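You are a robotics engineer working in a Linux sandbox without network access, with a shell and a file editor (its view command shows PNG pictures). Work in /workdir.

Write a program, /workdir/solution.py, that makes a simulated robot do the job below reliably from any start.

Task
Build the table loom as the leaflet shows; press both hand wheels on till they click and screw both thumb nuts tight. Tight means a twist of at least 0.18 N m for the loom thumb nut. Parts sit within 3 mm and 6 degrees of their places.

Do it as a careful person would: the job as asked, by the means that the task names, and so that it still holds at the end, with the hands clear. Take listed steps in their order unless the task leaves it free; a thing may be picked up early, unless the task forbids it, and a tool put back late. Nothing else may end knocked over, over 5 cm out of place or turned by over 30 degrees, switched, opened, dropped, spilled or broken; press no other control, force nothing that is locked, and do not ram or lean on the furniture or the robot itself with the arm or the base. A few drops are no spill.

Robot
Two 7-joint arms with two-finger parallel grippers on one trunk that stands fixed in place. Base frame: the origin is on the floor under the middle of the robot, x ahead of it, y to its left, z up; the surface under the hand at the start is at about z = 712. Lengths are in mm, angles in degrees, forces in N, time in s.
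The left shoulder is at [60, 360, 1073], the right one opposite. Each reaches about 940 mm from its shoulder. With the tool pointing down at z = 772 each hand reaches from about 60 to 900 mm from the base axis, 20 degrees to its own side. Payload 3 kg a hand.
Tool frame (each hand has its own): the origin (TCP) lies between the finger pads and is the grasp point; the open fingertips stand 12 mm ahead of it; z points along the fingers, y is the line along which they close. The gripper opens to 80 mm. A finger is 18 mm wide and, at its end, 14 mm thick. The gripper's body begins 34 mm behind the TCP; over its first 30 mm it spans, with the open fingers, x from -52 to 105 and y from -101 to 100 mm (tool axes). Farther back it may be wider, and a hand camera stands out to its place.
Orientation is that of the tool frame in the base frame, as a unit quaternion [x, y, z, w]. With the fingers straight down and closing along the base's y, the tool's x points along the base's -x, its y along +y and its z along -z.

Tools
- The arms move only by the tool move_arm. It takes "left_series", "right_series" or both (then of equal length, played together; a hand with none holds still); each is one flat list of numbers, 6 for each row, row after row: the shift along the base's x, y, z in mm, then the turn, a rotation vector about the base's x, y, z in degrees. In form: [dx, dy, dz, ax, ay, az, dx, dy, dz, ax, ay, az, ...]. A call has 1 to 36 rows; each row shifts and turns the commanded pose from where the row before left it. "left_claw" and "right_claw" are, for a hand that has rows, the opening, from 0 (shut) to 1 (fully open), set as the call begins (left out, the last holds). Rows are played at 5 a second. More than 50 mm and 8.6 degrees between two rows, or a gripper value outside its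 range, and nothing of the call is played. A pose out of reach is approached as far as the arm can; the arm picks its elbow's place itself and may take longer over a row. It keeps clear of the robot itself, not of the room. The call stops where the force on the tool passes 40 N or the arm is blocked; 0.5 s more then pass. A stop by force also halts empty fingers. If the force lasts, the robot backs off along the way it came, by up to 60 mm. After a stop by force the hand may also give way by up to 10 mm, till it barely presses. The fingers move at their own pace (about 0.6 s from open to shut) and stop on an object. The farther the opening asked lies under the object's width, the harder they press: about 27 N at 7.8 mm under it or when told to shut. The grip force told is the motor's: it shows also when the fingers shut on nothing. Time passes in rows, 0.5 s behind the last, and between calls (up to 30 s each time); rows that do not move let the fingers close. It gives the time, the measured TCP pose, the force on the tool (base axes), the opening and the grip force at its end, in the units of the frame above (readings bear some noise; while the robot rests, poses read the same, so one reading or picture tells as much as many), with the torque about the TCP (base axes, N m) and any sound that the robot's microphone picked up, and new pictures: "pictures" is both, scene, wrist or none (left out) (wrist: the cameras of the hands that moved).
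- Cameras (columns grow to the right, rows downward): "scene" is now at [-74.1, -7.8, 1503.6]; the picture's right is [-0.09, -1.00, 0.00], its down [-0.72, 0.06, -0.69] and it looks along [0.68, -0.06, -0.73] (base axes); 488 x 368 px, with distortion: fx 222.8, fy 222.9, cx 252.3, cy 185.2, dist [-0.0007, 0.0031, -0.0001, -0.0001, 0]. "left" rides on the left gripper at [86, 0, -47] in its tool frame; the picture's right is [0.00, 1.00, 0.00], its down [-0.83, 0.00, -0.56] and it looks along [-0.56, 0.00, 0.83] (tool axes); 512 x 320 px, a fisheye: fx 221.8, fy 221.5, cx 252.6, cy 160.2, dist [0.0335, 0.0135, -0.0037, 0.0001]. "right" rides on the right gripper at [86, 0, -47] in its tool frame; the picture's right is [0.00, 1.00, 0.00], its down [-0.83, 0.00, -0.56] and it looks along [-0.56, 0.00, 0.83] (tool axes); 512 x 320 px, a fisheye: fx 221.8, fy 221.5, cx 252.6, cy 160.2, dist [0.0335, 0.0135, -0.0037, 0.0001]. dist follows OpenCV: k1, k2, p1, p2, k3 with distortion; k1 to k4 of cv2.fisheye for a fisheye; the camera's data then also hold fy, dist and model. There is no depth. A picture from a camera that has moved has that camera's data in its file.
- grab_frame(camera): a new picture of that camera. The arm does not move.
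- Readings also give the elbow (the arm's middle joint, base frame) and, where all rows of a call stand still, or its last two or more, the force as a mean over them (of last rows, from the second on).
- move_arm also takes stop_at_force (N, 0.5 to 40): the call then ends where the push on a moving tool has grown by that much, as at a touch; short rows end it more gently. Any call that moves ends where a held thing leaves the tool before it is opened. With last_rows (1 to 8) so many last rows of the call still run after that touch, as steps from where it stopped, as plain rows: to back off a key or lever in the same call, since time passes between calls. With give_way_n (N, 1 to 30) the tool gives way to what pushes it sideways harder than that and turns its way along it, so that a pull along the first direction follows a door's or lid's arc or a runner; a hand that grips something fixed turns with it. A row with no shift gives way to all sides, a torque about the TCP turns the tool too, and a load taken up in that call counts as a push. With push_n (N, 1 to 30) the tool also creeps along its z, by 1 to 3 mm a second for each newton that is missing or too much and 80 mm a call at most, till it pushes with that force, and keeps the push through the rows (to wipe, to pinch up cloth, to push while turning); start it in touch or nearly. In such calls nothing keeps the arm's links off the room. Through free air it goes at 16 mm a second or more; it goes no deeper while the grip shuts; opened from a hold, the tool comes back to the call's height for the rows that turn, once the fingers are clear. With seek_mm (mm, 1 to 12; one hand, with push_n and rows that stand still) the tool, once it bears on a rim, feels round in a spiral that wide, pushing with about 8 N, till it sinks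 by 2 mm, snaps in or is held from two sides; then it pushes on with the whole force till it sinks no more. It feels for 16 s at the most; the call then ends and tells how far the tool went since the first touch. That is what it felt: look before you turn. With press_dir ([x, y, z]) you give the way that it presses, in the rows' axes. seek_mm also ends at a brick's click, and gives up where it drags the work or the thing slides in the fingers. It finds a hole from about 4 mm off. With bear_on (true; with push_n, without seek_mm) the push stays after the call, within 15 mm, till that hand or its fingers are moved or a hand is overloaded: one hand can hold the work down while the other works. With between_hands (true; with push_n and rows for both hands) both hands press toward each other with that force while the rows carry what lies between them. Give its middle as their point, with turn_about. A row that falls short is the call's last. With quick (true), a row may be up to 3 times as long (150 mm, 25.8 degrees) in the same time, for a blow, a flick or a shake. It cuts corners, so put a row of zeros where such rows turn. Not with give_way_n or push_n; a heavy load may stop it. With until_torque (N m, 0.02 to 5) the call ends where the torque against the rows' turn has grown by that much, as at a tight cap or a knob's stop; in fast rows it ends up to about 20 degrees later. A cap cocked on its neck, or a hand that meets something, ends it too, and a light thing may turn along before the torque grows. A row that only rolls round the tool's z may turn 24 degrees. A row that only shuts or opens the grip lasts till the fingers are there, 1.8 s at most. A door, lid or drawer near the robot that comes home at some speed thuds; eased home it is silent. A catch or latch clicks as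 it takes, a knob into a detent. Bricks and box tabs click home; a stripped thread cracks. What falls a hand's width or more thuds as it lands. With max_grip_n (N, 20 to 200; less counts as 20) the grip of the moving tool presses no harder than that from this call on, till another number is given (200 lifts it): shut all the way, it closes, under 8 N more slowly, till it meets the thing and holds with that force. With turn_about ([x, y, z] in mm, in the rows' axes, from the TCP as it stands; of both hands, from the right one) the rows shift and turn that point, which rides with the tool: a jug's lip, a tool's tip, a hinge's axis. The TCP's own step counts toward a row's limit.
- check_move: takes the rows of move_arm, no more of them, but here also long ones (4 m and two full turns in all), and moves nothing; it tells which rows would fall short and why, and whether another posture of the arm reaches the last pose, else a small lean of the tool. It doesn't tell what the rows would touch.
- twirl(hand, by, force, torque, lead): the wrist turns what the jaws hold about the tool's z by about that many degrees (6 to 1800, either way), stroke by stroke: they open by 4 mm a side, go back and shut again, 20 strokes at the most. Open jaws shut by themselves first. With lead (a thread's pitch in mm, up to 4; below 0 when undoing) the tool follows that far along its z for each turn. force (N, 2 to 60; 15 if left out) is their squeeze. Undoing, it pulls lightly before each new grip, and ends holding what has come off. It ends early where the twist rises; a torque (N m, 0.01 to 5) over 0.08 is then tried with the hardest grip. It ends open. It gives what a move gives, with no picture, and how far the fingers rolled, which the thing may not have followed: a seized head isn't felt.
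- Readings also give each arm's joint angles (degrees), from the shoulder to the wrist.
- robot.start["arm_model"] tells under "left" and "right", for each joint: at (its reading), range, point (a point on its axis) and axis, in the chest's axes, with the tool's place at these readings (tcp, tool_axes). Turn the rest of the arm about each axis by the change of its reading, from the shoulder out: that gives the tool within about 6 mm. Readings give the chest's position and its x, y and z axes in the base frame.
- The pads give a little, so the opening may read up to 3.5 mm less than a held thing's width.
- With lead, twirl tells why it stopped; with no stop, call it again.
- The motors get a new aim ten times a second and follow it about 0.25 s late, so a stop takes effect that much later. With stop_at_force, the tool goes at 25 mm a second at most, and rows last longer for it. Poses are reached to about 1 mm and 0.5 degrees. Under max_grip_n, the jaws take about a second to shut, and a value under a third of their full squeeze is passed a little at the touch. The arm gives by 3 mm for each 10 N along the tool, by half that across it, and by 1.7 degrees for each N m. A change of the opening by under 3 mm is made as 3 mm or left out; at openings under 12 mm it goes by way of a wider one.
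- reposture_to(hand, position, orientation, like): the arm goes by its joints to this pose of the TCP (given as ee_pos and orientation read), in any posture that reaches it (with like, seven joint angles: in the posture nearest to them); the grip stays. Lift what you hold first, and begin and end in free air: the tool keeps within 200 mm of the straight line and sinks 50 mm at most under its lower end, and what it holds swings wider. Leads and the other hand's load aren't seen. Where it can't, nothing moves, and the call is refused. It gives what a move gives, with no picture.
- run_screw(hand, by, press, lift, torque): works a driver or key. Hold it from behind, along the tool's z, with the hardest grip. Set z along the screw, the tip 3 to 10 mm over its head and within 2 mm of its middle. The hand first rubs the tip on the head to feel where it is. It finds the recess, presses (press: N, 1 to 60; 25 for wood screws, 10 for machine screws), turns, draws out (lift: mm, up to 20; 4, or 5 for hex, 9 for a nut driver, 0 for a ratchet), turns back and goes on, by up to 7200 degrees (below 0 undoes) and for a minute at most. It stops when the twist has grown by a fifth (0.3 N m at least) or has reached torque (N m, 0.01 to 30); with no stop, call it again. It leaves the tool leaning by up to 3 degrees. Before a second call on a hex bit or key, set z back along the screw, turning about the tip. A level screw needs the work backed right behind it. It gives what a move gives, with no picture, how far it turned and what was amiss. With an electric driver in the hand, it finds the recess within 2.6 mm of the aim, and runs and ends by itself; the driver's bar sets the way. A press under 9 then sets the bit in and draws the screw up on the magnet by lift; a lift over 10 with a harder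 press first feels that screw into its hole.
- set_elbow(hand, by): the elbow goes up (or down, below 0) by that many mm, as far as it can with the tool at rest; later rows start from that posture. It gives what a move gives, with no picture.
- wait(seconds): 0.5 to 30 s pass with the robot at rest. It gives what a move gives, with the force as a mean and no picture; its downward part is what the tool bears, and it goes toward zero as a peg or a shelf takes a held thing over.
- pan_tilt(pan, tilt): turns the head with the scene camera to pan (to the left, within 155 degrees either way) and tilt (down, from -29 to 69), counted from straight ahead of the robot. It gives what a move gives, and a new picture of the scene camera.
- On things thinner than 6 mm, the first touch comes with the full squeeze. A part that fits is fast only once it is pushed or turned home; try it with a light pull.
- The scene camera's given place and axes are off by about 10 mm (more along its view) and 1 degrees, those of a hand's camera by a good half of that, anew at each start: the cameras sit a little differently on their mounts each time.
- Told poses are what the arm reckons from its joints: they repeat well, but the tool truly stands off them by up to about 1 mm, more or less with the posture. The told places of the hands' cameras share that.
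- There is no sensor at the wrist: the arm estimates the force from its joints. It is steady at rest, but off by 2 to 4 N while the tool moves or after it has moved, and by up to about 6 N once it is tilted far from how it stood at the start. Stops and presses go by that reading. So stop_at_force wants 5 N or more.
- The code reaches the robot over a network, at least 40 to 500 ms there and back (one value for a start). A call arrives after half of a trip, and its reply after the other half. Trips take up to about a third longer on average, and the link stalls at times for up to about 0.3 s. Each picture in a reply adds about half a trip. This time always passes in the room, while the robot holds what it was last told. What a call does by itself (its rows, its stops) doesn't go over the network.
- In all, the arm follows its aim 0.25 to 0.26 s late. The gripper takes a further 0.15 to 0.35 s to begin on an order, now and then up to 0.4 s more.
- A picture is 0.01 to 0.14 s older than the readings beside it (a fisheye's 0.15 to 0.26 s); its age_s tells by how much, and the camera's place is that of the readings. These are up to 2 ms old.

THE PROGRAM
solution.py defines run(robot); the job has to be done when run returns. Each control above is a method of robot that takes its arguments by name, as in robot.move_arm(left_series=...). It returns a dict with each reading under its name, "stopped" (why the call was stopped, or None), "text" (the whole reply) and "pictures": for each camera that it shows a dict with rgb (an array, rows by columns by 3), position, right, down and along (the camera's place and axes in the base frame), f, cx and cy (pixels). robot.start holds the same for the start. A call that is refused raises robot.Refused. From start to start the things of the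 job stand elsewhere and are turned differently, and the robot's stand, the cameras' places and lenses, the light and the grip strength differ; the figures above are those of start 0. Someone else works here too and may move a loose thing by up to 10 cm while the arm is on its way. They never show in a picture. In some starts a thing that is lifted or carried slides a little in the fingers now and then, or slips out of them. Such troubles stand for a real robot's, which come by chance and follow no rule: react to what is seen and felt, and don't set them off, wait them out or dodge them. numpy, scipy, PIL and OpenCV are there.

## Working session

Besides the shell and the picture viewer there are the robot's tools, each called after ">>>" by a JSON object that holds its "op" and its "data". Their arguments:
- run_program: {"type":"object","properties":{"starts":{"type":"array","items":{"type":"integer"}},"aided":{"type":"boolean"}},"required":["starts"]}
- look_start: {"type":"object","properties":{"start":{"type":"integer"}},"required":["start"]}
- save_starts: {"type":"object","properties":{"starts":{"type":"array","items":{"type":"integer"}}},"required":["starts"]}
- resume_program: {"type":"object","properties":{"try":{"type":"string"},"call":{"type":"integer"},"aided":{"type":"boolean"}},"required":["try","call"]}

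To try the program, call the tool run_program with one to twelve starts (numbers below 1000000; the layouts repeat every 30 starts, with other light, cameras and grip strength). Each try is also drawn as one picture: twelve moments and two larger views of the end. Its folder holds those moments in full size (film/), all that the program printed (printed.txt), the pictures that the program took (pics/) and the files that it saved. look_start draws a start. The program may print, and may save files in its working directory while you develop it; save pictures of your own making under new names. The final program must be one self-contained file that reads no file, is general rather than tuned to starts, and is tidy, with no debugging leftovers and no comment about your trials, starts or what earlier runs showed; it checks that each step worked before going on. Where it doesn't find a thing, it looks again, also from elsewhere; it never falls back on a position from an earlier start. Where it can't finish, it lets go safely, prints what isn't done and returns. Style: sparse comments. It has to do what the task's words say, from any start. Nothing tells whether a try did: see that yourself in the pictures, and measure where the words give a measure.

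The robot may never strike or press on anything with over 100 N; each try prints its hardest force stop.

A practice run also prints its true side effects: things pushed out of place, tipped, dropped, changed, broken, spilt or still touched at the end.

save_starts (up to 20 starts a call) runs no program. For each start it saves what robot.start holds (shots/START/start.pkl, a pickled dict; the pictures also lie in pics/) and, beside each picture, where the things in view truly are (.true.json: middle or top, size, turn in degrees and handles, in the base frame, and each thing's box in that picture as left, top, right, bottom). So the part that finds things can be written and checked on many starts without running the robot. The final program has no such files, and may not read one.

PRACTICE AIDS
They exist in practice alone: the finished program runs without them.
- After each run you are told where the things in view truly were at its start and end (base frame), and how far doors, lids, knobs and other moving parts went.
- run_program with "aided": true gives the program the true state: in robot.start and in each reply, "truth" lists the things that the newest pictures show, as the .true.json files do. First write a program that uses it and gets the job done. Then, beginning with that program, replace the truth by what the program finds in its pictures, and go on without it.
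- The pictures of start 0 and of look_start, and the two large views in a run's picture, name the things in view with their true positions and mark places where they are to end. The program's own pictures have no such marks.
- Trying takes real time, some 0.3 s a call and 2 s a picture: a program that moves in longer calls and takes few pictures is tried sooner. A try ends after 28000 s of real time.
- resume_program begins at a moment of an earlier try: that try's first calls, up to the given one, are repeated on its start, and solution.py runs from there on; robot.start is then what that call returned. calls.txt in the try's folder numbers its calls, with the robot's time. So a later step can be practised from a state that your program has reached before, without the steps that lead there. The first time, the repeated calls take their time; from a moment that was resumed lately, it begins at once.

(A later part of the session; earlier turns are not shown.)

```bash
cd /workdir && cat src/i_build.py
```

```text
# ---------------------------------------------------------------- building

TWIST, PITCH, STROKE, FREE_TURNING = 0.24, 1.0, 180, 1900
RIB_SPACING, BETWEEN_RIBS = 60, 24.0
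# For long parts that go into a closed slot: their lower corner, the slot's depth, the first dip and the tilt for it.
HOOKS = {"side": ((80, 0, -10), 10, 5.5, 3.5), "shuttle": ((37, 0, -8), 5, 2.75, 5.0),
         **dict.fromkeys(HEDDLES, ((52.4, 0, 0), 81.3, 4.5, 4.0))}
PATIENCE = 20


def least_mark(thing):
    """Wooden parts stand out less against the wooden loom."""
    return GLIMPSED if "wood" in COLOURS.get(thing.kind, ("wood",)) else 0.8


class Builder(Observer):
    def descend(self, arm, goal):
        """Lowers the open hand by feel; gives whether the way was free."""
        for pace in (5, 3, 3):
            if not arm.feel(goal, pace) or arm.pose[2, 3] < goal[2, 3] + 2.5:
                return True
            arm.go(shift(0, 0, 2) @ arm.aim)
        return False

    def seize(self, arm, goal, least, most):
        """Goes down and shuts the fingers; comes back unless they meet something of a width in that range."""
        start, opening = arm.aim, arm.width
        if self.descend(arm, goal) and least < arm.grip(0) < most:
            return True
        self.scene.failures.append((arm, goal))
        arm.grip(opening)
        arm.go(start, pace=15)
        return False

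    def grasp(self, thing, move):
        """Looks at the thing from just above it, and takes it."""
        arm, scene = move.arm, self.scene
        tips = apply(thing.pose @ move.reach, box(9, move.opening / 2 + 14, (12,)))[:, 2].min()
        above = shift(0, 0, max(35, apply(thing.pose, thing.shape.corners)[:, 2].max() + 16 - tips))
        self.travel(arm, above @ thing.pose @ move.reach, move.opening)
        view = self.look(arm, thing.middle)
        seen, mark = track([view], thing, scene.screens(thing), (1.5, 1.5, 0.4, 0.7, 0.7, 50 / thing.shape.radius))
        thing.sure = False
        if mark < SEEN or norm(seen.middle - thing.middle) > 4:
            raise Trouble(f"the {thing.kind} is not as last seen")
        thing.pose = seen.pose
        self.glide(arm, above @ thing.pose @ move.reach)
        if not self.seize(arm, thing.pose @ move.reach, move.width - 3, move.opening - 4):
            raise Trouble(f"no grip on the {thing.kind}")
        reach = inv(thing.pose) @ arm.pose
        thing.origin, arm.load, arm.gripped, arm.slid = thing.pose, thing, arm.width, arm.width > move.width + 2.5
        arm.hold = arm.first_hold = reach if arm.slid else squared(reach, move.hold)

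    def lift(self, arm, by):
        stuck = arm.feel(shift(by) @ arm.aim, 5, 25)
        self.check_load(arm)
        if stuck:
            raise Trouble(f"the {arm.load.kind} is stuck")

    def gauge(self, arm, near):
        """Looks how the load sits between the fingers; gives whether it has stayed as it was."""
        view, thing, hold = self.look(arm, near), arm.load, arm.first_hold
        down = arm.pose @ turn(Y, np.degrees(np.arctan2(-arm.pose[2, 0], -arm.pose[2, 2])))
        # It has stayed put, sunk under its weight, or been pushed about; the wilder guess has to fit clearly better.
        held, sway = thing.at(arm.pose @ inv(hold)), 0.2 if thing.kind in HEDDLES else 1.5
        tries = [track([view], thing.at(shift(0, 0, -sunk) @ held.pose), self.scene.screens(), spread, 800, down)
                 for sunk, spread in ((0, (1, .4, .7, .4, sway, .4)), (4, (1, .4, 4, .4, sway, .4)), (0, (4, .4, 4, .4, 9, .4)))]
        trusts = 1, 0.94 * (tries[1][0].middle[2] < held.middle[2]), 0.72
        k = np.argmax([mark * trust for (_, mark), trust in zip(tries, trusts)])
        seen, mark = tries[k]
        if mark > GLIMPSED:
            arm.hold = inv(seen.pose) @ arm.pose
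            arm.first_hold = arm.hold if k else hold
        moved = norm(apply(inv(arm.first_hold), thing.shape.corners) - apply(inv(hold), thing.shape.corners)).max()
        doubtful = k == 2 and thing.kind not in LOOSE or thing.kind in TALL and (moved > 5 or mark < least_mark(thing))
        arm.slid |= abs(arm.width - arm.gripped) > 2.5 or doubtful and thing.handled < 3
        return not arm.slid and moved < 4

    def jiggle(self, arm):
        """Rubs the load round on what it has met, so that it may drop in."""
        turns = np.arange(1, 17) * np.pi / 4
        here = shift(0, 0, -2) @ arm.aim
        arm.play([shift(min(a / 4, 2) * np.array([np.cos(a), np.sin(a), 0])) @ here @ turn(Z, 0.5 * np.sin(1.5 * a))
                  for a in turns] + [here, arm.aim])

    def hook(self, arm, goal, end):
        """Dips one end of the load into its slot, draws it up to the slot's end and levels it."""
        corner, depth, dip, tilt = HOOKS[arm.load.kind]
        corner = shift(np.multiply(corner, (end, 1, 1)))
        over, dipped, drawn, level = (
            goal @ shift(end * along, 0, height) @ corner @ turn(Y, end * deg) @ inv(corner) @ arm.hold
            for along, height, deg in ((-3, depth + 4, tilt), (-3, depth - dip, tilt), (1.1, depth - dip, tilt),
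                                       (1.1, depth - dip, 0)))
        return arm.feel(over) or arm.feel(dipped, 2) or arm.feel(drawn, 1) or arm.feel(level, 1.5)

    def thread(self, arm, goal, end):
        """Lowers a heddle until its top rail is between the sides; gives whether it caught."""
        for along in (-0.7, -2.6, 1.4):
            if arm.feel(goal @ shift(end * along, 0, 18) @ arm.hold):
                break
            if not arm.feel(goal @ shift(end * along, 0, 6) @ arm.hold, 2):
                return False
        return True

    def lower(self, arm, goal, entry, exact):
        """Leads the load to its goal by feel; gives whether it got there."""
        way, short, wheel = -unit(entry), np.inf, abs(entry[2]) < 1
        may_jiggle = exact and arm.load.kind == "key"
        for _ in range(6):
            touched = arm.feel(shift((3 if wheel else 6) * way) @ goal @ arm.hold, 3)
            self.check_load(arm)
            before, short = short, step(arm.pose, goal @ arm.hold)[:3] @ way
            # A wheel that misses its stub first pushes the beam ahead of it, so it has to get beyond its goal.
            if not touched or short < (-1.5 if wheel else 0.5):
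                return True
            if short > before - 0.7 or wheel and short < 6:
                if not (may_jiggle and min(5, 0.2 * norm(entry)) <= short < 12):
                    return not wheel and short < min(5, 0.2 * norm(entry))
                self.jiggle(arm)
                may_jiggle = False
            elif short > 6 and (arm.load.kind in HEDDLES or not self.gauge(arm, goal[:3, 3])):
                break
        return False

    def fits(self, arm, goal):
        """Whether the load is still held well enough for its seat."""
        pose = self.scene.kit @ goal @ arm.hold
        return not arm.slid and clearance(HAND, [pose], self.scene.obstacles(), arm.width)[0] > -1.5

    def put(self, arm, goal, entry, exact=True):
        """Brings the load into a pose in the kit's frame, against the direction of `entry`; gives whether it got there."""
        scene, kind = self.scene, arm.load.kind
        before, near = shift(entry) @ goal, apply(scene.kit, goal[:3, 3])
        self.travel(arm, shift(0, 0, 20) @ scene.kit @ before @ arm.hold)
        self.gauge(arm, near)
        asides = [0 * Y, 0 * Y] + [s * axis for axis in (np.cross(Y, unit(entry)), Y) for s in (-1.8, 1.8)]
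        for aside, end in zip(asides, itertools.cycle((1, -1))):
            for _ in range(3):
                if exact and not self.fits(arm, goal):
                    return False
                self.glide(arm, scene.kit @ before @ arm.hold, pace=10, rest=1)
                steady = self.gauge(arm, near)
                if norm(step(arm.aim, scene.kit @ before @ arm.hold)) < 2 and (steady or not exact):
                    break
            self.glide(arm, scene.kit @ shift(aside) @ before @ arm.hold)
            start, aim = arm.aim, scene.kit @ shift(aside) @ goal
            touched = exact and kind in HOOKS and self.hook(arm, aim, end)
            caught = exact and kind in HEDDLES and (touched or self.thread(arm, aim, end))
            if not caught and self.lower(arm, aim, scene.kit[:3, :3] @ entry, exact):
                return True
            arm.feel(start, 5, 25)
            # A heddle that has caught turns between the fingers, which its end-on view does not show.
            arm.slid |= kind in HEDDLES
            self.askew |= exact
        return False

    def let_go(self, arm, way):
        thing, arm.load = arm.load, None
        thing.pose, thing.handled, thing.sure = arm.pose @ inv(arm.hold), thing.handled + 1, not arm.slid
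        arm.grip(arm.width + RELEASE)
        arm.go(shift(32 * way) @ arm.aim, pace=10, rest=1)

    def set_down(self, arm, goal):
        """Puts the load on the mat or back into its holder, if need be on whatever it meets there."""
        thing = arm.load
        barely_lifted = norm(step(arm.pose, self.scene.kit @ goal @ arm.hold)) < 10
        if barely_lifted or not self.put(arm, goal, (15 if thing.kind in LOOSE else 25) * Z, exact=False):
            arm.slid = True
            self.descend(arm, shift(0, 0, -40) @ arm.aim)
        self.let_go(arm, Z)
        thing.pose = self.scene.kit @ goal

    def hand_over(self, giver, pose, hold, width):
        """Passes the load to the other hand, and gives that hand."""
        thing, taker, back = giver.load, next(arm for arm in self.arms if arm is not giver), shift(0, 0, -40)
        self.travel(giver, pose @ giver.hold)
        self.gauge(giver, pose[:3, 3])
        held = thing.at(giver.pose @ inv(giver.hold))
        self.travel(taker, held.pose @ hold @ back @ back, width + 12, alone=False)
        self.glide(taker, held.pose @ hold @ back, pace=15, rest=1)
        held, mark = track([taker.snap()], held, fingers(giver.pose, giver.width), (1.5, 1.5, 1.5, 1, 1, 1))
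        self.glide(taker, held.pose @ hold @ back)
        taken = mark > GLIMPSED and not taker.feel(held.pose @ hold) and abs(taker.grip(0) - width) < 4
        loser = giver if taken else taker
        loser.grip(loser.width + 12)
        loser.go(loser.aim @ back @ back, pace=15)
        if not taken:
            giver.slid = True
            raise Trouble(f"the other hand missed the {thing.kind}")
        giver.load, taker.load, taker.gripped, taker.slid = None, thing, taker.width, True
        taker.hold = taker.first_hold = hold
        return taker

    def shows_seated(self, seat, views):
        """Whether the views show the seat's part in its place, and where they show it."""
        thing, others = seat.part, self.scene.screens(seat.part)
        frame, play = shift(thing.middle) @ turn(rotvec(self.scene.kit)), np.array([1 + 2 * (thing.kind == "wheel"), 0.7, 0.7])
        (_, mark), (seen, rival) = (track(views, thing, others, k * np.r_[play, np.full(3, 30 / thing.shape.radius)], 800, frame)
                                    for k in (1, 4))
        miss = step(thing.pose, seen.pose)
        close = rival < mark + 0.12 or norm(miss[:3] / play) < 3 and norm(miss[3:]) < 4
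        # From one side alone, a cocked key may look much like a seated one.
        doubt = 0.3 * (thing.kind == "key" and len(views) == 1)
        return mark > least_mark(thing) + doubt and close, seen.pose

    def check_seat(self, seat, views):
        """Makes sure that the seat's part is in its place, from more sides if in doubt."""
        thing = seat.part
        thing.pose = min((self.scene.kit @ seat.pose @ T for T in seat.turns), key=lambda T: norm(step(T, thing.pose)))
        for k in range(3):
            if k == len(views):
                views.append(self.look_at(thing, views, thing.shape.radius + np.array([100, 130, 170])))
            seated, pose = self.shows_seated(seat, views)
            if seated:
                return
        seat.done = False
        if not seat.fast:
            seat.part, thing.pose, thing.sure = None, pose, False
        raise Trouble(f"the {thing.kind} does not sit right")

    def carry(self, thing, seats, aside=False):
        if not thing.sure:
            self.inspect(thing)
        move = self.scene.plan(thing, seats, aside)
        thing.setbacks += 1
        if not move:
            thing.sure = False
            self.slide_heddles(thing)
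            raise Trouble(f"no way to take the {thing.kind}")
        arm, seat = move.arm, move.seat
        self.grasp(thing, move)
        self.lift(arm, 25 * Z)
        thing.setbacks, clicks = 0, self.link.clicks
        if move.handover and not arm.slid:
            arm, thing.origin = self.hand_over(arm, *move.handover), self.scene.kit @ move.goal
        if arm.slid or not seat:
            return self.set_down(arm, self.scene.resting_place(arm) if arm.slid else move.goal)
        if not self.put(arm, move.goal, seat.entry):
            arm.slid = True
            raise Trouble(f"the {thing.kind} does not go in")
        self.let_go(arm, unit(self.scene.kit[:3, :3] @ seat.entry))
        view = self.look(arm, thing.middle)
        seat.part, seat.clicks = thing, clicks
        self.confirm(seat, view)

    def confirm(self, seat, *views):
        self.check_seat(seat, list(views))
        seat.done = seat.kind not in ("wheel", "nut")

    def spare(self, kind):
        seated = [s.part for s in self.scene.seats]
        return [t for t in self.scene.parts if t.kind == kind and t not in seated]

    def free_seats(self, kind):
        return [s for s in self.scene.seats if s.kind == kind and not s.part]

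    def clear_way(self):
        """Sets aside the loose things that the rising loom would shut in."""
        scene = self.scene
        for thing in [t for kind in LOOSE for t in self.spare(kind) if not t.handled and t.setbacks < 4]:
            x, y, _ = apply(inv(scene.kit), thing.middle)
            if x > -150 and abs(y) < 230:
                if not thing.sure:
                    self.inspect(thing)
                seats = self.free_seats(thing.kind)
                if x > 0 and scene.pickups(thing)[0].min() > 5:
                    self.slide_heddles(thing)
                if scene.pickups(thing, seats[0])[0].min() > scene.pickups(thing)[0].min() + 1.5:
                    self.carry(thing, seats, aside=True)

    def slide_heddles(self, thing):
        """Draws the heddles forward into the next holder, if that opens the way to the thing."""
        scene = self.scene
        goals = {t: shift(-58, y, MAT_Z) @ turn(Z, yaw)
                 for kind, y, yaw in (("blue heddle", 225, 0), ("yellow heddle", 167.5, 3)) for t in self.spare(kind)}
        rests = [t.pose for t in goals]
        for t, goal in goals.items():
            t.pose = scene.kit @ goal
        cost, lanes = scene.pickups(thing)[0].min(), [t.boxes for t in goals]
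        for t, pose in zip(goals, rests):
            t.pose = pose
        blockers = [t for kind in LOOSE for t in self.spare(kind) if any(t.boxes.gaps(lane).min() < 6 for lane in lanes)]
        if cost >= scene.pickups(thing)[0].min() - 1 or any(np.isinf(scene.pickups(t)[0].min()) for t in blockers):
            return
        for t in blockers:
            self.carry(t, self.free_seats(t.kind), aside=True)
        for t, goal in goals.items():
            if norm(step(t.pose, scene.kit @ goal)) > 8:
                self.slide(t, goal)

    def slide(self, heddle, goal):
        scene = self.scene
        holds = np.array([tool((42, 0, 83), yaw, lean) for yaw in (0, 180) for lean in SLIGHT])
        cost = sum(scene.strain(pose @ holds, 25.0, scene.obstacles(heddle)) for pose in (heddle.pose, scene.kit @ goal))
        k, j = np.unravel_index(cost.argmin(), cost.shape)
        if np.isfinite(cost[k, j]):
            arm = self.arms[k]
            self.grasp(heddle, Move(cost[k, j], arm, holds[j], holds[j], 9.4, 25.0, goal))
            arm.feel(scene.kit @ goal @ arm.hold)
            self.check_load(arm)
            self.let_go(arm, Z)

    def straighten(self):
        """Sets the sides upright in their slots by shutting the fingers on their studs."""
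        scene, self.askew = self.scene, False
        for seat in [s for s in scene.seats[:2] if s.part and self.free_seats("bar")]:
            poses = np.array([tool((seat.pose[0, 3], 0, 118), yaw, lean) for yaw in (90, -90) for lean in SLIGHT])
            cost = scene.strain(scene.kit @ poses, 70.0, scene.obstacles(seat.part))
            k, j = np.unravel_index(cost.argmin(), cost.shape)
            if np.isfinite(cost[k, j]):
                arm = self.arms[k]
                self.travel(arm, shift(0, 0, 35) @ scene.kit @ poses[j], 70)
                self.look(arm, apply(scene.kit, poses[j, :3, 3]))
                if self.seize(arm, scene.kit @ poses[j], 3, 9):
                    arm.grip(30)
                    arm.go(shift(0, 0, 35) @ arm.aim, pace=15)

    def press(self, seat):
        """Pushes a wheel along its stub till it clicks, while the other hand holds the loom."""
        scene, clicks = self.scene, seat.clicks
        for holder, hold, presser, touch in scene.press_postures(seat.part)[:1]:
            way = scene.kit[:3, 0]
            self.travel(holder, shift(0, 0, 60) @ hold, 60)
            if not self.seize(holder, hold, 9, 15):
                raise Trouble("no hold on the loom")
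            try:
                holder.go(shift(0, 0, -4) @ hold, pace=1)
                self.travel(presser, shift(-22 * way) @ touch, 0, alone=False)
                presser.go(shift(-5 * way) @ touch, pace=6)
                rest = presser.force
                for depth in np.arange(-3.5, 24, 1.5):
                    stopped = presser.go(shift(depth * way) @ touch)
                    beyond = step(touch, presser.pose)[:3] @ way
                    if stopped or self.link.clicks > clicks or (rest - presser.force) @ way > 33 or beyond > 12:
                        break
                presser.go(shift(-22 * way) @ touch, pace=5)
            finally:
                holder.go(hold, pace=1)
                holder.grip(30)
                holder.go(shift(0, 0, 60) @ hold, pace=15)
            attempt(self.travel, presser, presser.home, None, False)
            scene.failures += [(presser, touch)] * (self.link.clicks == clicks)
        if self.link.clicks == clicks:
            self.check_seat(seat, [])
            raise Trouble("the wheel does not click")
        seat.pose[0, 3], seat.done, seat.fast, self.askew = WHEEL_HOME, True, True, not self.free_seats("wheel")

    def screw(self, arm, seat, start):
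        """Turns a nut stroke by stroke, at the end in small steps, until it bears the twist."""
        deg, torques = 0, []
        for _ in range(20):
            arm.go(start @ turn(Z, deg))
            torques.append(arm.torque)
            free = seat.turned < FREE_TURNING
            width = arm.grip(0, max_grip_n=20 if free else 36)
            if not 20 < width < 28:
                return
            seat.fast, seat.turned = True, seat.turned - deg
            for deg in [*range(deg + 12, STROKE, 12)] * (not free) + [STROKE]:
                stopped = arm.go(start @ shift(0, 0, PITCH * deg / 360) @ turn(Z, deg), until_torque=0.5)
                torques.append(arm.torque)
                width, slipped = min(width, arm.width), arm.width > width + 0.55
                hard = stopped or slipped or min(torques[-2:]) - np.median(torques[-12:]) > TWIST
                if hard:
                    break
            # The reading wanders while the arm moves, but its fall at letting go is true.
            # To ride up a rib, the pads have to pass a peak of well over the twist.
            arm.grip(34)
            seat.turned, twist = seat.turned + deg, torques[-1] - arm.torque
            if hard and not free and twist > (TWIST / 2 if slipped else TWIST):
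                seat.done = True
                return print(f"The {seat} bears about {twist:.2f} N m after {seat.turned / 360:.2f} turns.")
            # The next grip comes just past the middle between two ribs: short of it, it would jerk the nut loose.
            deg = (deg + (3 if width < BETWEEN_RIBS + 0.3 * free else 18)) % RIB_SPACING

    def tighten(self, seat):
        scene, nut = self.scene, seat.part
        poses = np.array([tool((*seat.pose[:2, 3], NUT_HOME + 10), yaw) for yaw in range(180, -180, -15)])
        cost = scene.strain(scene.kit @ poses, 38.0, scene.obstacles(nut))
        cost += [np.abs(arm.chain.split(scene.kit @ poses)[2] + 45) / 30 for arm in self.arms]
        cost = np.max([np.roll(cost, -k, 1) for k in range(STROKE // 15 + 1)], 0)
        k, j = np.unravel_index(cost.argmin(), cost.shape)
        arm = self.arms[k]
        self.travel(arm, shift(0, 0, 30) @ scene.kit @ poses[j] @ turn(Z, STROKE / 2), 38)
        seen, mark = track([self.look(arm, nut.middle)], nut, scene.screens(nut), (1.5, 1.5, 1.5, 1, 1, 0))
        if mark > SEEN:
            start = shift((seen.middle - nut.middle) * (1, 1, 0)) @ scene.kit @ poses[j]
            arm.go(shift(0, 0, 20) @ start, pace=10)
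            if self.descend(arm, start):
                self.screw(arm, seat, start)
            arm.grip(38, max_grip_n=200)
            arm.go(shift(0, 0, 35) @ arm.aim, pace=10, rest=1)
        seat.pose[2, 3] = NUT_HOME if seat.done else max(NUT_HOME, NUT_START - PITCH * seat.turned / 360)
        self.check_seat(seat, [self.look(arm, nut.middle)])
        if not seat.done:
            raise Trouble("the nut does not get tight")

    def review(self):
        """Makes sure that no key has been shaken out."""
        for seat in self.scene.seats:
            if seat.kind == "key":
                attempt(self.confirm, seat)

    def advance(self, seat):
        scene = self.scene
        while scene.lost:
            thing = scene.lost.pop()
            self.search(thing.kind, thing)
        if seat.turned > 4 * FREE_TURNING:
            raise Trouble("the nut spins freely")
        if seat.part:
            return {"wheel": self.press, "nut": self.tighten}.get(seat.kind, self.confirm)(seat)
        if seat.kind == "side":
            self.clear_way()
        if self.askew:
            self.straighten()
        if not self.spare(seat.kind):
            self.search(seat.kind)
        thing = min(self.spare(seat.kind), key=lambda t: (t.setbacks // 2, abs(apply(inv(scene.kit), t.middle)[1] - 290)))
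        self.carry(thing, self.free_seats(seat.kind) if seat.kind == "key" else [seat])

    def free_hands(self):
        for arm in self.arms:
            if arm.load:
                self.set_down(arm, self.scene.resting_place(arm))

    def withdraw(self):
        self.free_hands()
        for arm in self.arms:
            self.travel(arm, arm.home, alone=False)

    def undone(self):
        return [seat for seat in self.scene.seats if not seat.done]

    def build(self):
        if not (attempt(self.survey) or attempt(self.survey)):
            return
        fewest, idle = len(self.undone()), 0
        while self.undone() and idle < PATIENCE:
            if attempt(self.free_hands):
                attempt(self.advance, self.undone()[0])
            if not self.undone():
                self.review()
            idle = 0 if len(self.undone()) < fewest else idle + 1
            fewest = min(fewest, len(self.undone()))
        any(attempt(self.withdraw) for _ in range(3))


def run(robot):
    builder = Builder(robot)
    builder.build()
    undone = ", ".join(map(str, builder.undone()))
    print(f"Not done: {undone}." if undone else "The loom is built.")
```

```bash
cd /workdir && cat src/a_geom.py src/b_parts.py; cat dev/log.py dev/am.py dev/drop.py; cat mk.py
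```

```text
"""Builds the table loom. Lengths are in mm, angles in degrees, poses are 4 x 4 matrices."""
import itertools
import re

import cv2
import numpy as np
from scipy.ndimage import gaussian_filter, gaussian_filter1d
from scipy.optimize import least_squares
from scipy.spatial import ConvexHull
from scipy.spatial.transform import Rotation

X, Y, Z = np.eye(3)


# ---------------------------------------------------------------- geometry

def shift(*v):
    T = np.eye(4)
    T[:3, 3] = v[0] if len(v) == 1 else v
    return T


def turn(axis, deg=1.0):
    T = np.eye(4)
    T[:3, :3] = Rotation.from_rotvec(np.radians(deg) * np.asarray(axis, float)).as_matrix()
    return T


def inv(T):
    out = np.eye(4)
    out[:3, :3] = T[:3, :3].T
    out[:3, 3] = -T[:3, :3].T @ T[:3, 3]
    return out


def apply(T, points):
    return np.asarray(points, float) @ T[:3, :3].T + T[:3, 3]


def small(v):
    """The pose for a shift and a rotation vector."""
    return shift(v[:3]) @ turn(v[3:6])


def rotvec(R):
    return np.degrees(Rotation.from_matrix(R[:3, :3]).as_rotvec())


def step(A, B):
    """Shift and turn, in base axes, that lead from pose A to pose B."""
    return np.r_[B[:3, 3] - A[:3, 3], rotvec(B[:3, :3] @ A[:3, :3].T)]


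def stepped(A, v):
    B = turn(v[3:6]) @ A
    B[:3, 3] = A[:3, 3] + v[:3]
    return B


def norm(v):
    return np.linalg.norm(v, axis=-1)


def unit(v):
    return v / (norm(v)[..., None] + 1e-12)


def angle(a, b):
    return np.degrees(np.arccos(np.clip(unit(a) @ unit(b), -1, 1)))


def heading(v):
    return np.degrees(np.arctan2(v[..., 1], v[..., 0]))


def swing(a, b):
    """The shortest turn that takes direction a to direction b."""
    return turn(unit(np.cross(a, b)), angle(a, b))


DOWN = turn(Y, 180)


def tool(position, yaw=0.0, lean=0.0):
    """Fingers down, the camera facing `yaw`, then leant so that the fingers point that way."""
    return shift(position) @ turn(Z, yaw) @ turn(Y, -lean) @ DOWN


def span(r):
    return (-r, r) if np.isscalar(r) else r


def box(x, y, z):
    return np.array(list(itertools.product(span(x), span(y), span(z))), float)


def lathe(axis, *rings, at=(0, 0, 0), n=24):
    """A convex body of revolution from (height, radius) pairs."""
    a = (np.arange(n) + 0.5) * 2 * np.pi / n
    points = np.vstack([np.c_[np.full(n, h), r * np.cos(a), r * np.sin(a)] for h, r in rings])
    return np.roll(points, axis, 1) + at


def mirrored(pieces, axis):
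    return pieces + [p * np.where(np.arange(3) == axis, -1, 1) for p in pieces]


class Boxes:
    """Oriented boxes, for clearance checks."""

    def __init__(self, centre, axes, half):
        self.centre, self.axes, self.half = centre, axes, half

    @staticmethod
    def around(pieces):
        """One box for each piece, but four that make an octagon for a thick round one."""
        rows = []
        for p in pieces:
            centre, half = (p.max(0) + p.min(0)) / 2, (p.max(0) - p.min(0)) / 2
            if len(p) > 40 and half[1] > 10:
                axis = X if np.isclose(half[1], half[2]) else Z
                rows += [(centre, turn(axis, a)[:3, :3], half * (1, 0.42, 1)) for a in range(0, 180, 45)]
            else:
                rows.append((centre, np.eye(3), half))
        return Boxes(*map(np.array, zip(*rows)))

    @staticmethod
    def join(groups):
        return Boxes(*(np.concatenate([getattr(g, k) for g in groups]) for k in ("centre", "axes", "half")))

    def at(self, T):
        return Boxes(apply(T, self.centre), T[:3, :3] @ self.axes, self.half)

    def gaps(self, other, limit=30.0, rise=0.0):
        """For each box a lower bound of its distance to the other group while it rises, below 0 where they overlap."""
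        centre = self.centre + rise / 2 * Z
        reach_a = (np.abs(self.axes) @ self.half[..., None])[..., 0] + rise / 2 * Z
        reach_b = (np.abs(other.axes) @ other.half[..., None])[..., 0]
        i, j = np.nonzero(np.abs(centre[:, 2, None] - other.centre[:, 2]) - reach_a[:, 2, None] < reach_b[:, 2] + limit)
        for k in (1, 0):
            close = np.abs(centre[i, k] - other.centre[j, k]) - reach_a[i, k] - reach_b[j, k] < limit
            i, j = i[close], j[close]
        out = np.full(len(centre), limit)
        if len(i):
            A, B = self.axes[i].transpose(0, 2, 1), other.axes[j].transpose(0, 2, 1)
            mixed = np.hstack([np.cross(A[:, :, None], B[:, None]).reshape(-1, 9, 3), np.cross(A, Z), np.cross(B, Z)])
            ways = np.hstack([A, B, np.where(norm(mixed)[..., None] > 1e-3, unit(mixed), A[:, :1])])
            gap = (np.abs(ways @ (centre[i] - other.centre[j])[..., None]) - np.abs(ways[..., 2:]) * rise / 2
                   - np.abs(ways @ self.axes[i]) @ self.half[i][..., None]
                   - np.abs(ways @ other.axes[j]) @ other.half[j][..., None])
            np.minimum.at(out, i, gap[..., 0].max(1))
        return out


class Shape:
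    """A union of convex pieces, with points along its edges for fitting it to pictures."""

    def __init__(self, pieces, pitch=2.0, marks=()):
        self.pieces, self.pitch = pieces, pitch
        self.boxes = Boxes.around(pieces)
        self.corners = np.vstack(pieces)
        self.middle = (self.corners.min(0) + self.corners.max(0)) / 2
        self.radius = norm(self.corners - self.middle).max()
        self.skins = [np.unique((p + p[:, None]).reshape(-1, 3) / 2, axis=0) if len(p) < 16 else p for p in pieces]
        hulls = [ConvexHull(p) for p in pieces]
        self.planes = [np.unique(h.equations.round(5), axis=0) for h in hulls]
        rows = []
        for k, hull in enumerate(hulls):
            own = []
            for f, g in ((f, g) for f, around in enumerate(hull.neighbors) for g in around if g > f):
                n1, n2 = hull.equations[[f, g], :3]
                if n1 @ n2 < 0.9999:
                    a, b = hull.points[np.intersect1d(hull.simplices[f], hull.simplices[g])]
                    own += self.sample(a, b, n1, n2, pitch)
            p, _, n1, n2 = np.array(own).transpose(1, 0, 2)
            buried = self.contains(p + 0.2 * n1 - 0.1 * n2, k) | self.contains(p + 0.2 * n2 - 0.1 * n1, k)
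            rows += list(itertools.compress(own, ~buried))
        for outline, normal in marks:
            for a, b in zip(outline, np.roll(outline, 1, 0)):
                rows += self.sample(a, b, normal, normal, pitch)
        self.point, self.tangent, self.n1, self.n2 = np.array(rows).transpose(1, 0, 2)
        bend = (self.n1 * self.n2).sum(1)
        self.sharp = (bend < 0.75) | (bend > 0.9999)

    @staticmethod
    def sample(a, b, n1, n2, pitch):
        n = max(1, round(norm(b - a) / pitch))
        return [(a + (b - a) * (i + 0.5) / n, unit(b - a), n1, n2) for i in range(n)]

    def contains(self, points, but=None):
        inside = np.zeros(len(points), bool)
        for k, planes in enumerate(self.planes):
            if k != but:
                inside |= (points @ planes[:, :3].T + planes[:, 3]).max(1) < 0
        return inside

    def hides(self, eye, points, grow=-0.15):
        """Which of the points (in the shape's frame) it hides from the eye."""
        ray = points - eye
        t = np.clip(ray @ (self.middle - eye) / (ray * ray).sum(1), 0, 1)
        near = np.nonzero(norm(eye + ray * t[:, None] - self.middle) < self.radius + max(grow, 0) + 1)[0]
        hidden = np.zeros(len(points), bool)
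        for planes in self.planes if len(near) else ():
            rate = ray[near] @ planes[:, :3].T
            rate[np.abs(rate) < 1e-9] = 1e-9
            t = (grow - planes[:, :3] @ eye - planes[:, 3]) / rate
            enter = np.maximum(np.where(rate < 0, t, 0).max(1), 0)
            hidden[near] |= enter < np.minimum(np.where(rate > 0, t, 1).min(1), 1)
        return hidden


class Thing:
    def __init__(self, kind, pose, shape=None):
        self.kind, self.pose, self.shape = kind, pose, shape or SHAPES[kind]
        self.sure, self.handled, self.setbacks, self.origin = True, 0, 0, pose

    @property
    def middle(self):
        return apply(self.pose, self.shape.middle)

    @property
    def boxes(self):
        return self.shape.boxes.at(self.pose)

    def at(self, pose):
        return Thing(self.kind, pose, self.shape)

    def hides(self, eye, points, grow):
        back = inv(self.pose)
        return self.shape.hides(apply(back, eye), apply(back, points), grow)


# ---------------------------------------------------------------- the kit
# The kit's frame lies in the middle of the loom base's top, x along the beams, away from their stubs.

MAT_Z, TABLE_Z = -14.0, -20.0
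MAT_X, MAT_Y = (-205.0, 105.0), (-380.0, 380.0)


def tooth(x0, x1, z0, z1, lead0=2.0, lead1=2.0):
    outline = [(x0, z0), (x1, z0), (x0, z1 - 1.5 * lead0), (x0 + lead0, z1), (x1, z1 - 1.5 * lead1), (x1 - lead1, z1)]
    return np.array([(x, y, z) for x, z in outline for y in (-6, 6)], float)


def flat(outline, z):
    return np.array([(x, y, h) for x, y in outline for h in np.atleast_1d(z)], float)


def oblong(x, y, z):
    return box(x, y, (z,))[[0, 1, 3, 2]]


def boat(quarter):
    half = quarter + [(-x, y) for x, y in quarter[::-1] if x]
    return half + [(x, -y) for x, y in half[::-1] if y]


HEDDLE = Shape([box(66.2, 3, (0, 79)), box(52.4, 4.9, (0, 10.5)), box(52.4, 4.9, (68.7, 79))])
SHAPES = {
    "side": Shape([box(80, 6, (-10, 0)), box(122, 6, (0, 20)), tooth(-12.6, 12.6, 20, 102),
                   lathe(2, (102, 3), (121, 3), (123, 1.5), n=12)]
                  + mirrored([box((19.4, 34), 6, (20, 50)), tooth(19.4, 34, 50, 102, 2, 0), tooth(34, 55.6, 20, 50, 0, 2),
                              box((55.6, 68.4), 6, (20, 36)), tooth(68.4, 93.6, 20, 50),
                              box((93.6, 106.4), 6, (20, 24)), tooth(106.4, 122, 20, 50, 2, 0)], 0)),
    "beam": Shape([lathe(0, (-43.2, 12.8), (42.2, 12.8)), lathe(0, (-52, 12), (52, 12)),
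                   lathe(0, (-72.5, 6), (68, 6)), lathe(0, (-84.5, 2.5), (-82.5, 4.5), (-72, 4.5))]),
    "rod": Shape([lathe(0, (-52, 8), (52, 8)), lathe(0, (-66.3, 6), (66.3, 6))]),
    "blue heddle": HEDDLE,
    "yellow heddle": HEDDLE,
    "key": Shape([box(12.6, 6.6, (-0.6, 13)), box(5.9, 4.9, (-13, -0.6))] + mirrored([box(12.6, (6.6, 9), (-5.4, 13))], 1), 1.3),
    "wheel": Shape([lathe(0, (-7.6, 19.9), (7.6, 19.9), n=32)], 1.5, [(lathe(0, (7.8, 4.7), n=16), X)]),
    "bar": Shape([box(74, 26, 5)], marks=[(oblong(39, 12, 5), Z)]
                 + [(lathe(2, (5, 3.7), at=(x, 0, 0), n=16), Z) for x in (-60, 60)]),
    "nut": Shape([lathe(2, (-2.5, 12.4), (6.5, 12.4), n=48), lathe(2, (-6.5, 6.5), (-2.5, 6.5))], 1.5,
                 [(lathe(2, (6.5 * s, 3.2), n=16), s * Z) for s in (-1, 1)]),
    "shuttle": Shape([flat(boat([(37.5, 0), (30.6, 6.6), (18, 10.4)]), (-8.2, 7.5))], 1.5,
                     [(flat(boat([(17, 2.2), (0, 4.8)]), 8.2), Z)]),
}
SHAPES["shuttle"].boxes = Boxes.around([box(x, y, 8) for x, y in ((21, 10.4), (30, 7.5), (36, 3))])


def posts(places, x, y, height):
    return [box(x, y, (MAT_Z + 0.6, MAT_Z + height)) + (a, b, 0) for a, b in places]


def nest_posts(xs, ys, apart, x, y, height):
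    return posts([(a, b + s * apart) for a in xs for b in ys for s in (-1, 1)], x, y, height)


BASE = Shape([box(75, 125, (MAT_Z + 0.6, 0))], 3.0, [(oblong((x - 6.4, x + 6.4), 80.4, 0), Z) for x in (-60, 60)])
MAT = Shape([box(MAT_X, MAT_Y, (TABLE_Z, MAT_Z))], 6.0)
TABLE = Shape([box((-228, 600), 1000, (TABLE_Z - 40, TABLE_Z))], 500)
HOLDERS = [Shape(pieces, 2.5) for pieces in (
    nest_posts((-165, -105), (165, 225), 11.4, 5, 4.6, 13),
    nest_posts((-105, 5), (285, 345), 10.1, 12, 3.5, 9),
    nest_posts((-10, 60), (170, 225), 9.1, 8, 3.5, 12),
    nest_posts((-40, 80), (-175, -235), 10.1, 4, 3.5, 20),
    nest_posts((-40, 80), (-295, -345), 10.1, 4, 3.5, 14),
    posts([(x, y) for x in (-148, -122) for y in (-175, -235)], 3.4, 12, 8)
    + nest_posts((-135,), (-175, -235), 17.4, 9, 2.8, 5),
    posts([(-172, -10), (-172, 70)], 18, 3, 8),
    mirrored(mirrored(posts([(80, 121.7)], 3.5, 11.7, 5) + posts([(68.2, 130)], 8.3, 3.5, 5), 0), 1),
)]

FINGER = Shape([box(9, (0, 14), (-6, 12)),
                np.vstack([box(9, (4, 14), (-6,)), box(10.5, (15, 26), (-24,))]), box(10.5, (0, 26), (-40, -24))], 9)

NESTS = ([("side", shift(-50, y, -4)) for y in (345, 285)]
         + [("beam", shift(20, y, -1)) for y in (-175, -235)]
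         + [("wheel", shift(-135, y, 6)) for y in (-174.5, -234.5)]
         + [("rod", shift(20, y, -6)) for y in (-295, -345)]
         + [("yellow heddle", shift(25, 170, MAT_Z)), ("blue heddle", shift(25, 225, MAT_Z)),
            ("bar", shift(-172, 30, -1) @ turn(Z, 90))])

# ================================================================ dev harness
import pickle, time, traceback
np.set_printoptions(precision=1,suppress=True,linewidth=200,sign=' ')
class D: n=0; cap=1300; watch=None; truth={}; now=[]; snaps=[]; B=None; depth=0; f=None; quiet=0; states={}
def log(*a):
    if D.f is None: D.f=open('log.txt','w')
    D.f.write('%4d %6.1f '%(D.n,D.B.link.state['time'] if D.B else 0)+' '*D.depth+' '.join(str(x) for x in a)+'\n'); D.f.flush()
def f1(v): return '['+' '.join('%.1f'%x for x in np.ravel(v))+']'
def kitp(p): return f1(apply(inv(D.B.scene.kit),p))
def terr(th):
    nm={'wheel':'hand wheel'}.get(th.kind,th.kind)
    T=[t for t in D.now if nm in t['name']]
    if not T: return ''
    t=min(T,key=lambda t:norm(t['centre']-th.middle))
    return 'TRUE err'+f1(th.middle-t['centre'])+' yaw %.1f/%d tilt %.1f/%d'%(heading(th.pose[:3,0])%180,t['yaw']%180,angle(th.pose[:3,2],Z),t['tilt'])
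_call=Link.call
def call(self,control,**k):
    D.n+=1
    if D.n>D.cap: print('CAP'); raise KeyboardInterrupt
    W=D.watch is not None and control=='move_arm' and 0.4<k.get('left_claw',k.get('right_claw',0))<0.45
    if W: k['pictures']='scene'
    r=_call(self,control,**k)
    if W:
        out=[]
        for t in r.get('truth') or []:
            c=np.array(t['centre'])-D.B.scene.kit[:3,3].round(); key=(t['name'].replace(' heddle','').split()[-1],c[0]>20,int(c[1]>40)-int(c[1]<-40)); o=D.watch.get(key,(c,t['tilt'])); D.watch[key]=o
            if 'nut' not in key[0] and (np.abs(c-o[0]).max()>1.5 or abs(t['tilt']-o[1])>3): out.append('%s%s t%d'%(key[0],c.astype(int).tolist(),t['tilt'])); D.watch[key]=c,t['tilt']
        h='left' if 'left_series' in k else 'right'
        if out: log('watch','claw' if h+'_claw' in k else 'stroke' if 'until_torque' in k else 'move','w',r[h+'_width'],'F',f1(r[h+'_wrist_force']),*out)
    if control=='grab_frame': D.now=r.get('truth') or []
    extra=[l for l in r.get('text','').split('\n') if l and not l.startswith(('time','left_','right_','chest','head','left joint','right joint','stops so far','picture','truth'))]
    if control!='grab_frame':
        h=k.get('hand') or ('left' if 'left_series' in k else 'right')
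        if extra or 'stop_at_force' in k or D.verbose:
            log('.',control,h[0],f1(r[h+'_ee_pos']),'F',f1(r[h+'_wrist_force']),'T',r[h+'_ft_torque'][2],'w',r[h+'_width'],' | '.join(extra).replace("the force on the tool changed by as much as was asked; the commanded pose now lies on the row's line, as far along as the tool got",'touch')[:260])
    return r
Link.call=call; D.verbose=False
def state():
    B=D.B; s=B.scene
    return dict(kit=s.kit,parts=[(t.kind,t.pose,t.sure,t.handled) for t in s.parts],room=[(t.kind,t.pose,t.shape.pieces) for t in s.room],
        seats=[(s.parts.index(x.part) if x.part else None,x.done,x.pose.copy()) for x in s.seats],lost=[(t.kind,t.pose) for t in s.lost],
        arms=[(a.offset,a.cast,s.parts.index(a.load) if a.load else None,a.hold,a.pose,a.width) for a in B.arms])
def restore(B,S):
    s=B.scene; s.move_kit(S['kit']@inv(s.kit)); s.parts=[]
    for k,p,su,h in S['parts']: t=Thing(k,np.array(p)); t.sure=su; t.handled=h; s.parts.append(t)
    s.room=[Thing(k,p,Shape(pc,500 if k=='table' else 50)) for k,p,pc in S['room']]; s.lost=[Thing(*x) for x in S['lost']]
    for x,(i,d,p) in zip(s.seats,S['seats']): x.part=None if i is None else s.parts[i]; x.done=d; x.pose=p; x.fast=d and x.kind in('wheel','nut')
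    for a,(o,c,l,h,_,w) in zip(B.arms,S['arms']): a.offset=o; a.cast=c; a.load=None if l is None else s.parts[l]; a.hold=a.first_hold=h; a.gripped=w
_snap=Arm.snap
def snap(self):
    v=_snap(self); v.n=D.n; D.snaps.append(dict(n=D.n,arm=self.name,truth=D.now,state=state())); return v
Arm.snap=snap
def show(x):
    if isinstance(x,Thing): return x.kind+kitp(x.middle)
    if isinstance(x,Arm): return x.name
    if isinstance(x,Move): return 'move'
    if isinstance(x,View): return 'v%d'%x.n
    if isinstance(x,np.ndarray): return f1(x[:3,3]) if x.shape==(4,4) else f1(x)
    if isinstance(x,list): return '('+','.join(show(y) for y in x[:4])+')'
    if isinstance(x,float): return '%.2f'%x
    return str(x)
def wrap(cls,name,before=True,after=None,verbose=False):
    f=getattr(cls,name,None)
    if f is None: return
    def g(self,*a,**k):
        if before: log(name,*[show(x) for x in a],*(['%s=%s'%(q,show(x)) for q,x in k.items()]))
        D.depth+=1; v=D.verbose; D.verbose=v or verbose
        try: r=f(self,*a,**k)
        finally: D.depth-=1; D.verbose=v
        if after: log(name,'->',after(self,r,*a))
        return r
    setattr(cls,name,g)
def descr(sc,m,th,*a):
    if not m: return 'NONE'
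    A=th.pose@m.reach; B=sc.kit@m.goal@m.hold; c=m.arm.chain
    return '%s c%.1f w%d o%d pick(l%d y%d m%d) put(l%d y%d m%d) hold%s %s'%(m.arm.name[0],m.cost,m.width,m.opening,leaning(A),c.split(A)[1],c.solve([A])[1][0],leaning(B),c.split(B)[1],c.solve([B])[1][0],f1(m.hold[:3,3]),m.seat or ('PASS' if m.handover else 'stage',m.goal[:3,3].round().tolist(),round(angle(m.goal[:3,2],Z))))
for n in 'survey search hand_over grasp put slide_heddles straighten carry review set_down jiggle slide'.split(): wrap(Builder,n)
wrap(Builder,'press',verbose=True); wrap(Builder,'tighten'); wrap(Builder,'screw',after=lambda s,r,a,seat,*x:seat.done,verbose=True)
wrap(Builder,'inspect',after=lambda s,r,t,*a:show(t)+' up'+f1(t.pose[2,:3])+terr(t))
wrap(Builder,'lower',False,lambda s,r,a,g,e,x:str(r)+' miss'+f1(step(g,a.pose@inv(a.hold)))+('' if r else ' !!'))
wrap(Builder,'shows_seated',False,lambda s,r,*a:str(r[0])+('' if r[0] else ' !!'))
wrap(Builder,'thread',after=lambda s,r,*a:'caught !!' if r else 'free',before=False); wrap(Builder,'hook',after=lambda s,r,*a:'touched !!' if r else 'free',before=False)
_ti=Builder.tighten
def tighten(self,seat):
    D.watch={} if 'truth' in self.link.state else None
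    try: return _ti(self,seat)
    finally: D.watch=None; log('turned',seat.turned)
Builder.tighten=tighten
_ms=Arm.misses
def misses(self,goal):
    r=_ms(self,goal)
    if r and norm(step(self.aim,goal))<1: log('!! misses',self.name,f1(step(goal,self.pose)),f1(self.reading('joint angles')))
    return r
Arm.misses=misses
wrap(Builder,'discover',False,lambda s,r,k,*a:' '.join(show(t) for t in s.scene.parts if t.kind==k))
wrap(Scene,'plan',False,descr)
_un=Builder.unwind
def unwind(self,arm):
    q=arm.reading('joint angles'); p=arm.chain.solve([arm.pose])[0][0]
    if np.abs(q-p).max()>45 or arm.cramped: log('wound',arm.name,arm.cramped,q.round().tolist(),p.round().tolist())
    return _un(self,arm)
Builder.unwind=unwind
_g=Builder.gauge
def gauge(self,arm,near):
    D.quiet+=1; D.marks=[]; h=arm.hold
    try: r=_g(self,arm,near)
    finally: D.quiet-=1
    log('gauge',arm.load.kind,'v%d'%D.n,'marks',' '.join('%.2f'%m for m in D.marks),f1(step(inv(h),inv(arm.hold))),'' if r else 'MOVED','SLID'*bool(arm.slid),terr(arm.load.at(arm.pose@inv(arm.hold))))
    return r
Builder.gauge=gauge; D.marks=[]
_hi=home_in
def home_in(views,thing,others):
    D.quiet+=1
    try: r=_hi(views,thing,others)
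    finally: D.quiet-=1
    if r[0]>.55: log('home_in',show(views),show(thing),show(r[1]),'mark %.2f'%r[0],terr(r[1]))
    return r
_adv=Builder.advance
def advance(self,seat):
    log('=====',seat,'cpu %.0f'%time.process_time()); D.states[D.n]=state()
    if STOP and STOP in str(seat): raise KeyboardInterrupt
    return _adv(self,seat)
Builder.advance=advance
_tr=Trouble.__init__
def tinit(self,*a): _tr(self,*a); log('!! TROUBLE',*a)
Trouble.__init__=tinit
_track=track
def track(views,thing,others,spread,tries=400,frame=None):
    r=_track(views,thing,others,spread,tries,frame)
    D.marks.append(r[1])
    if not D.quiet:
        F=shift(thing.middle) if frame is None else frame
        log('track',thing.kind,show(views),'mark %.2f'%r[1],f1(step(np.eye(4),inv(F)@r[0].pose@inv(thing.pose)@F)),terr(r[0]))
    return r
_ident=identify
def identify(kind,spot,views,*a,**k):
    D.quiet+=1
    try: r=_ident(kind,spot,views,*a,**k)
    finally: D.quiet-=1
    if r: log('identify',show(views),show(r[0][1]),'mark %.2f rival %.2f'%(r[0][0],max([m for m,t in r if not alike(t,r[0][1])],default=0)),'up',f1(r[0][1].pose[2,:3]))
    return r
_mk=Scene.move_kit
def move_kit(self,move):
    K=self.kit; _mk(self,move)
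    if D.B: log('kit',f1(self.kit[:3,3]),'yaw %.2f'%heading(self.kit[:3,0]),'by',f1(step(K,self.kit)[:3]))
Scene.move_kit=move_kit
_init=Builder.__init__
def init(self,robot):
    if RESUME: robot.start.setdefault('arm_model',AM)
    _init(self,robot); D.B=self
    if RESUME:
        import base64
        D.n,S=pickle.loads(base64.b64decode(RESUME)); restore(self,S); self.survey=lambda:None
Builder.__init__=init
_run=run
def run(robot):
    try: _run(robot)
    except KeyboardInterrupt: pass
    except Exception: log(traceback.format_exc()); print(traceback.format_exc()[-600:])
    finally:
        log('END cpu %.0f'%time.process_time()); pickle.dump((D.snaps,D.states),open('snaps.pkl','wb'))
AM={'left': {'at': [12.68, 0.67, 5.46, 127.46, -0.08, 51.87, 18.15], 'range': [[-164.0, 164.0], [-99.0, 99.0], [-164.0, 164.0], [6.0, 174.0], [-164.0, 164.0], [-33.0, 179.0], [-209.0, 119.0]], 'point': [[60.0, 360.0, 0.0], [60.0, 360.0, 0.0], [63.6, 359.2, 316.0], [142.0, 333.5, 315.0], [477.4, 223.5, 142.9], [477.4, 223.5, 142.9], [561.0, 196.0, 35.9]], 'axis': [[0.0, 0.0, -1.0], [0.2194, 0.9756, 0.0], [-0.0113, 0.0025, -0.9999], [0.3112, 0.9503, -0.0011], [-0.7474, 0.2455, 0.6173], [0.312, 0.9501, 0.0], [-0.0001, 0.0001, 1.0]], 'slides': [False, False, False, False, False, False, False], 'tcp': [561.0, 196.0, -64.1], 'tool_axes': [[-1.0, 0.0005, -0.0001], [0.0005, 1.0, -0.0001], [0.0001, -0.0001, -1.0]]}, 'right': {'at': [6.22, -12.81, 6.97, 134.81, 1.84, 57.91, 12.02], 'range': [[-164.0, 164.0], [-99.0, 99.0], [-164.0, 164.0], [6.0, 174.0], [-164.0, 164.0], [-33.0, 179.0], [-209.0, 119.0]], 'point': [[60.0, -360.0, 0.0], [60.0, -360.0, 0.0], [-9.7, -367.6, 308.1], [68.6, -349.0, 326.3], [429.1, -269.3, 192.2], [429.1, -269.3, 192.2], [515.2, -250.9, 85.2]], 'axis': [[0.0, 0.0, 1.0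], [-0.1084, 0.9941, 0.0], [-0.2204, -0.024, 0.9751], [-0.2252, 0.9739, -0.0269], [0.8286, 0.177, -0.5311], [-0.2087, 0.978, 0.0002], [0.0, 0.0002, -1.0]], 'slides': [False, False, False, False, False, False, False], 'tcp': [515.2, -250.9, -14.8], 'tool_axes': [[-1.0, -0.0004, 0.0], [-0.0004, 1.0, 0.0002], [0.0, 0.0002, -1.0]]}}

# ---- practice only: drop things on purpose
D.cap=2200; D.drop=None; D.rng=None; D.count={}; D.P={'side':.1,'beam':.25,'blue heddle':.3,'yellow heddle':.3,'shuttle':.8,'nut':.5,'key':.35,'wheel':.35,'rod':.4,'bar':.5}
_lift=Builder.lift
def lift(self,arm,by):
    _lift(self,arm,by)
    if D.rng is None: D.rng=np.random.default_rng(int(self.link.state['time']*1000))
    seat=str(self.undone()[0]); first=D.count.get(seat,0)==0
    D.drop=D.rng.uniform(10,380) if first and D.rng.random()<D.P[arm.load.kind] else None
    D.count[seat]=1
Builder.lift=lift
_play=Arm.play
def play(self,poses,opening=None,**o):
    if self.load and 'stop_at_force' in o: D.drop=None
    if self.load and D.drop is not None and opening is None:
        run=np.cumsum([norm(step(a,b)[:3]) for a,b in zip([self.aim]+poses,poses)])
        if run[-1]>D.drop:
            k=int(np.searchsorted(run,D.drop)); D.drop=None; w=self.width
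            if k: _play(self,poses[:k])
            _play(self,poses[k:k+3],w+10); _play(self,[self.aim],0)
            log('!! DROP',self.load.kind,kitp(self.pose[:3,3]))
            self.link.state['stopped']='the held thing left the tool'; return self.link.state['stopped']
        D.drop-=run[-1]
    return _play(self,poses,opening,**o)
Arm.play=play
_adv2=Builder.advance; D.tries={}
def advance(self,seat):
    D.tries[str(seat)]=D.tries.get(str(seat),0)+1
    if D.tries[str(seat)]>11 and seat.kind not in('side','beam','bar'):
        log('!! SKIP',seat); print('SKIP',seat); seat.done=True; self.scene.lost=[]; D.skip=True
        if not seat.part:
            for t in sorted(self.spare(seat.kind),key=lambda t:-t.setbacks)[:1]:
                if t.setbacks>3: t.setbacks=99
        return
    if getattr(D,'skip',0): self.review=lambda:None
    return _adv2(self,seat)
Builder.advance=advance
_sc=Builder.screw
def screw(self,arm,seat,start):
    if seat.pose[0,3]<0: seat.turned=FREE_TURNING; seat.done=True; seat.fast=True; globals()['NUT_HOME']=NUT_START; return
    return _sc(self,arm,seat,start)
Builder.screw=screw
_pr=print
def print(*a):
    if 'Setback' not in str(a[0]): _pr(*a)
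# python3 mk.py [final] [stop=word] [resume=run:call] [extra=file]
import sys,glob,pickle,base64
a=dict((x+'=').split('=')[:2] for x in sys.argv[1:])
s='\n'.join(open(f).read() for f in sorted(glob.glob('/workdir/src/*.py')))
if 'final' not in a:
    R=None
    if 'resume' in a:
        d,n=a['resume'].split(':'); st=pickle.load(open(f'/workdir/runs/{d}/snaps.pkl','rb'))[1]
        R=base64.b64encode(pickle.dumps((int(n),st[int(n)]))).decode()
    s+='\nSTOP=%r\nRESUME=%r\n'%(a.get('stop'),R)+open('/workdir/dev/am.py').read()+open('/workdir/dev/log.py').read()
    if 'extra' in a: s+=open(a['extra']).read()
open('/workdir/solution.py','w').write(s); compile(s,'s','exec')
```

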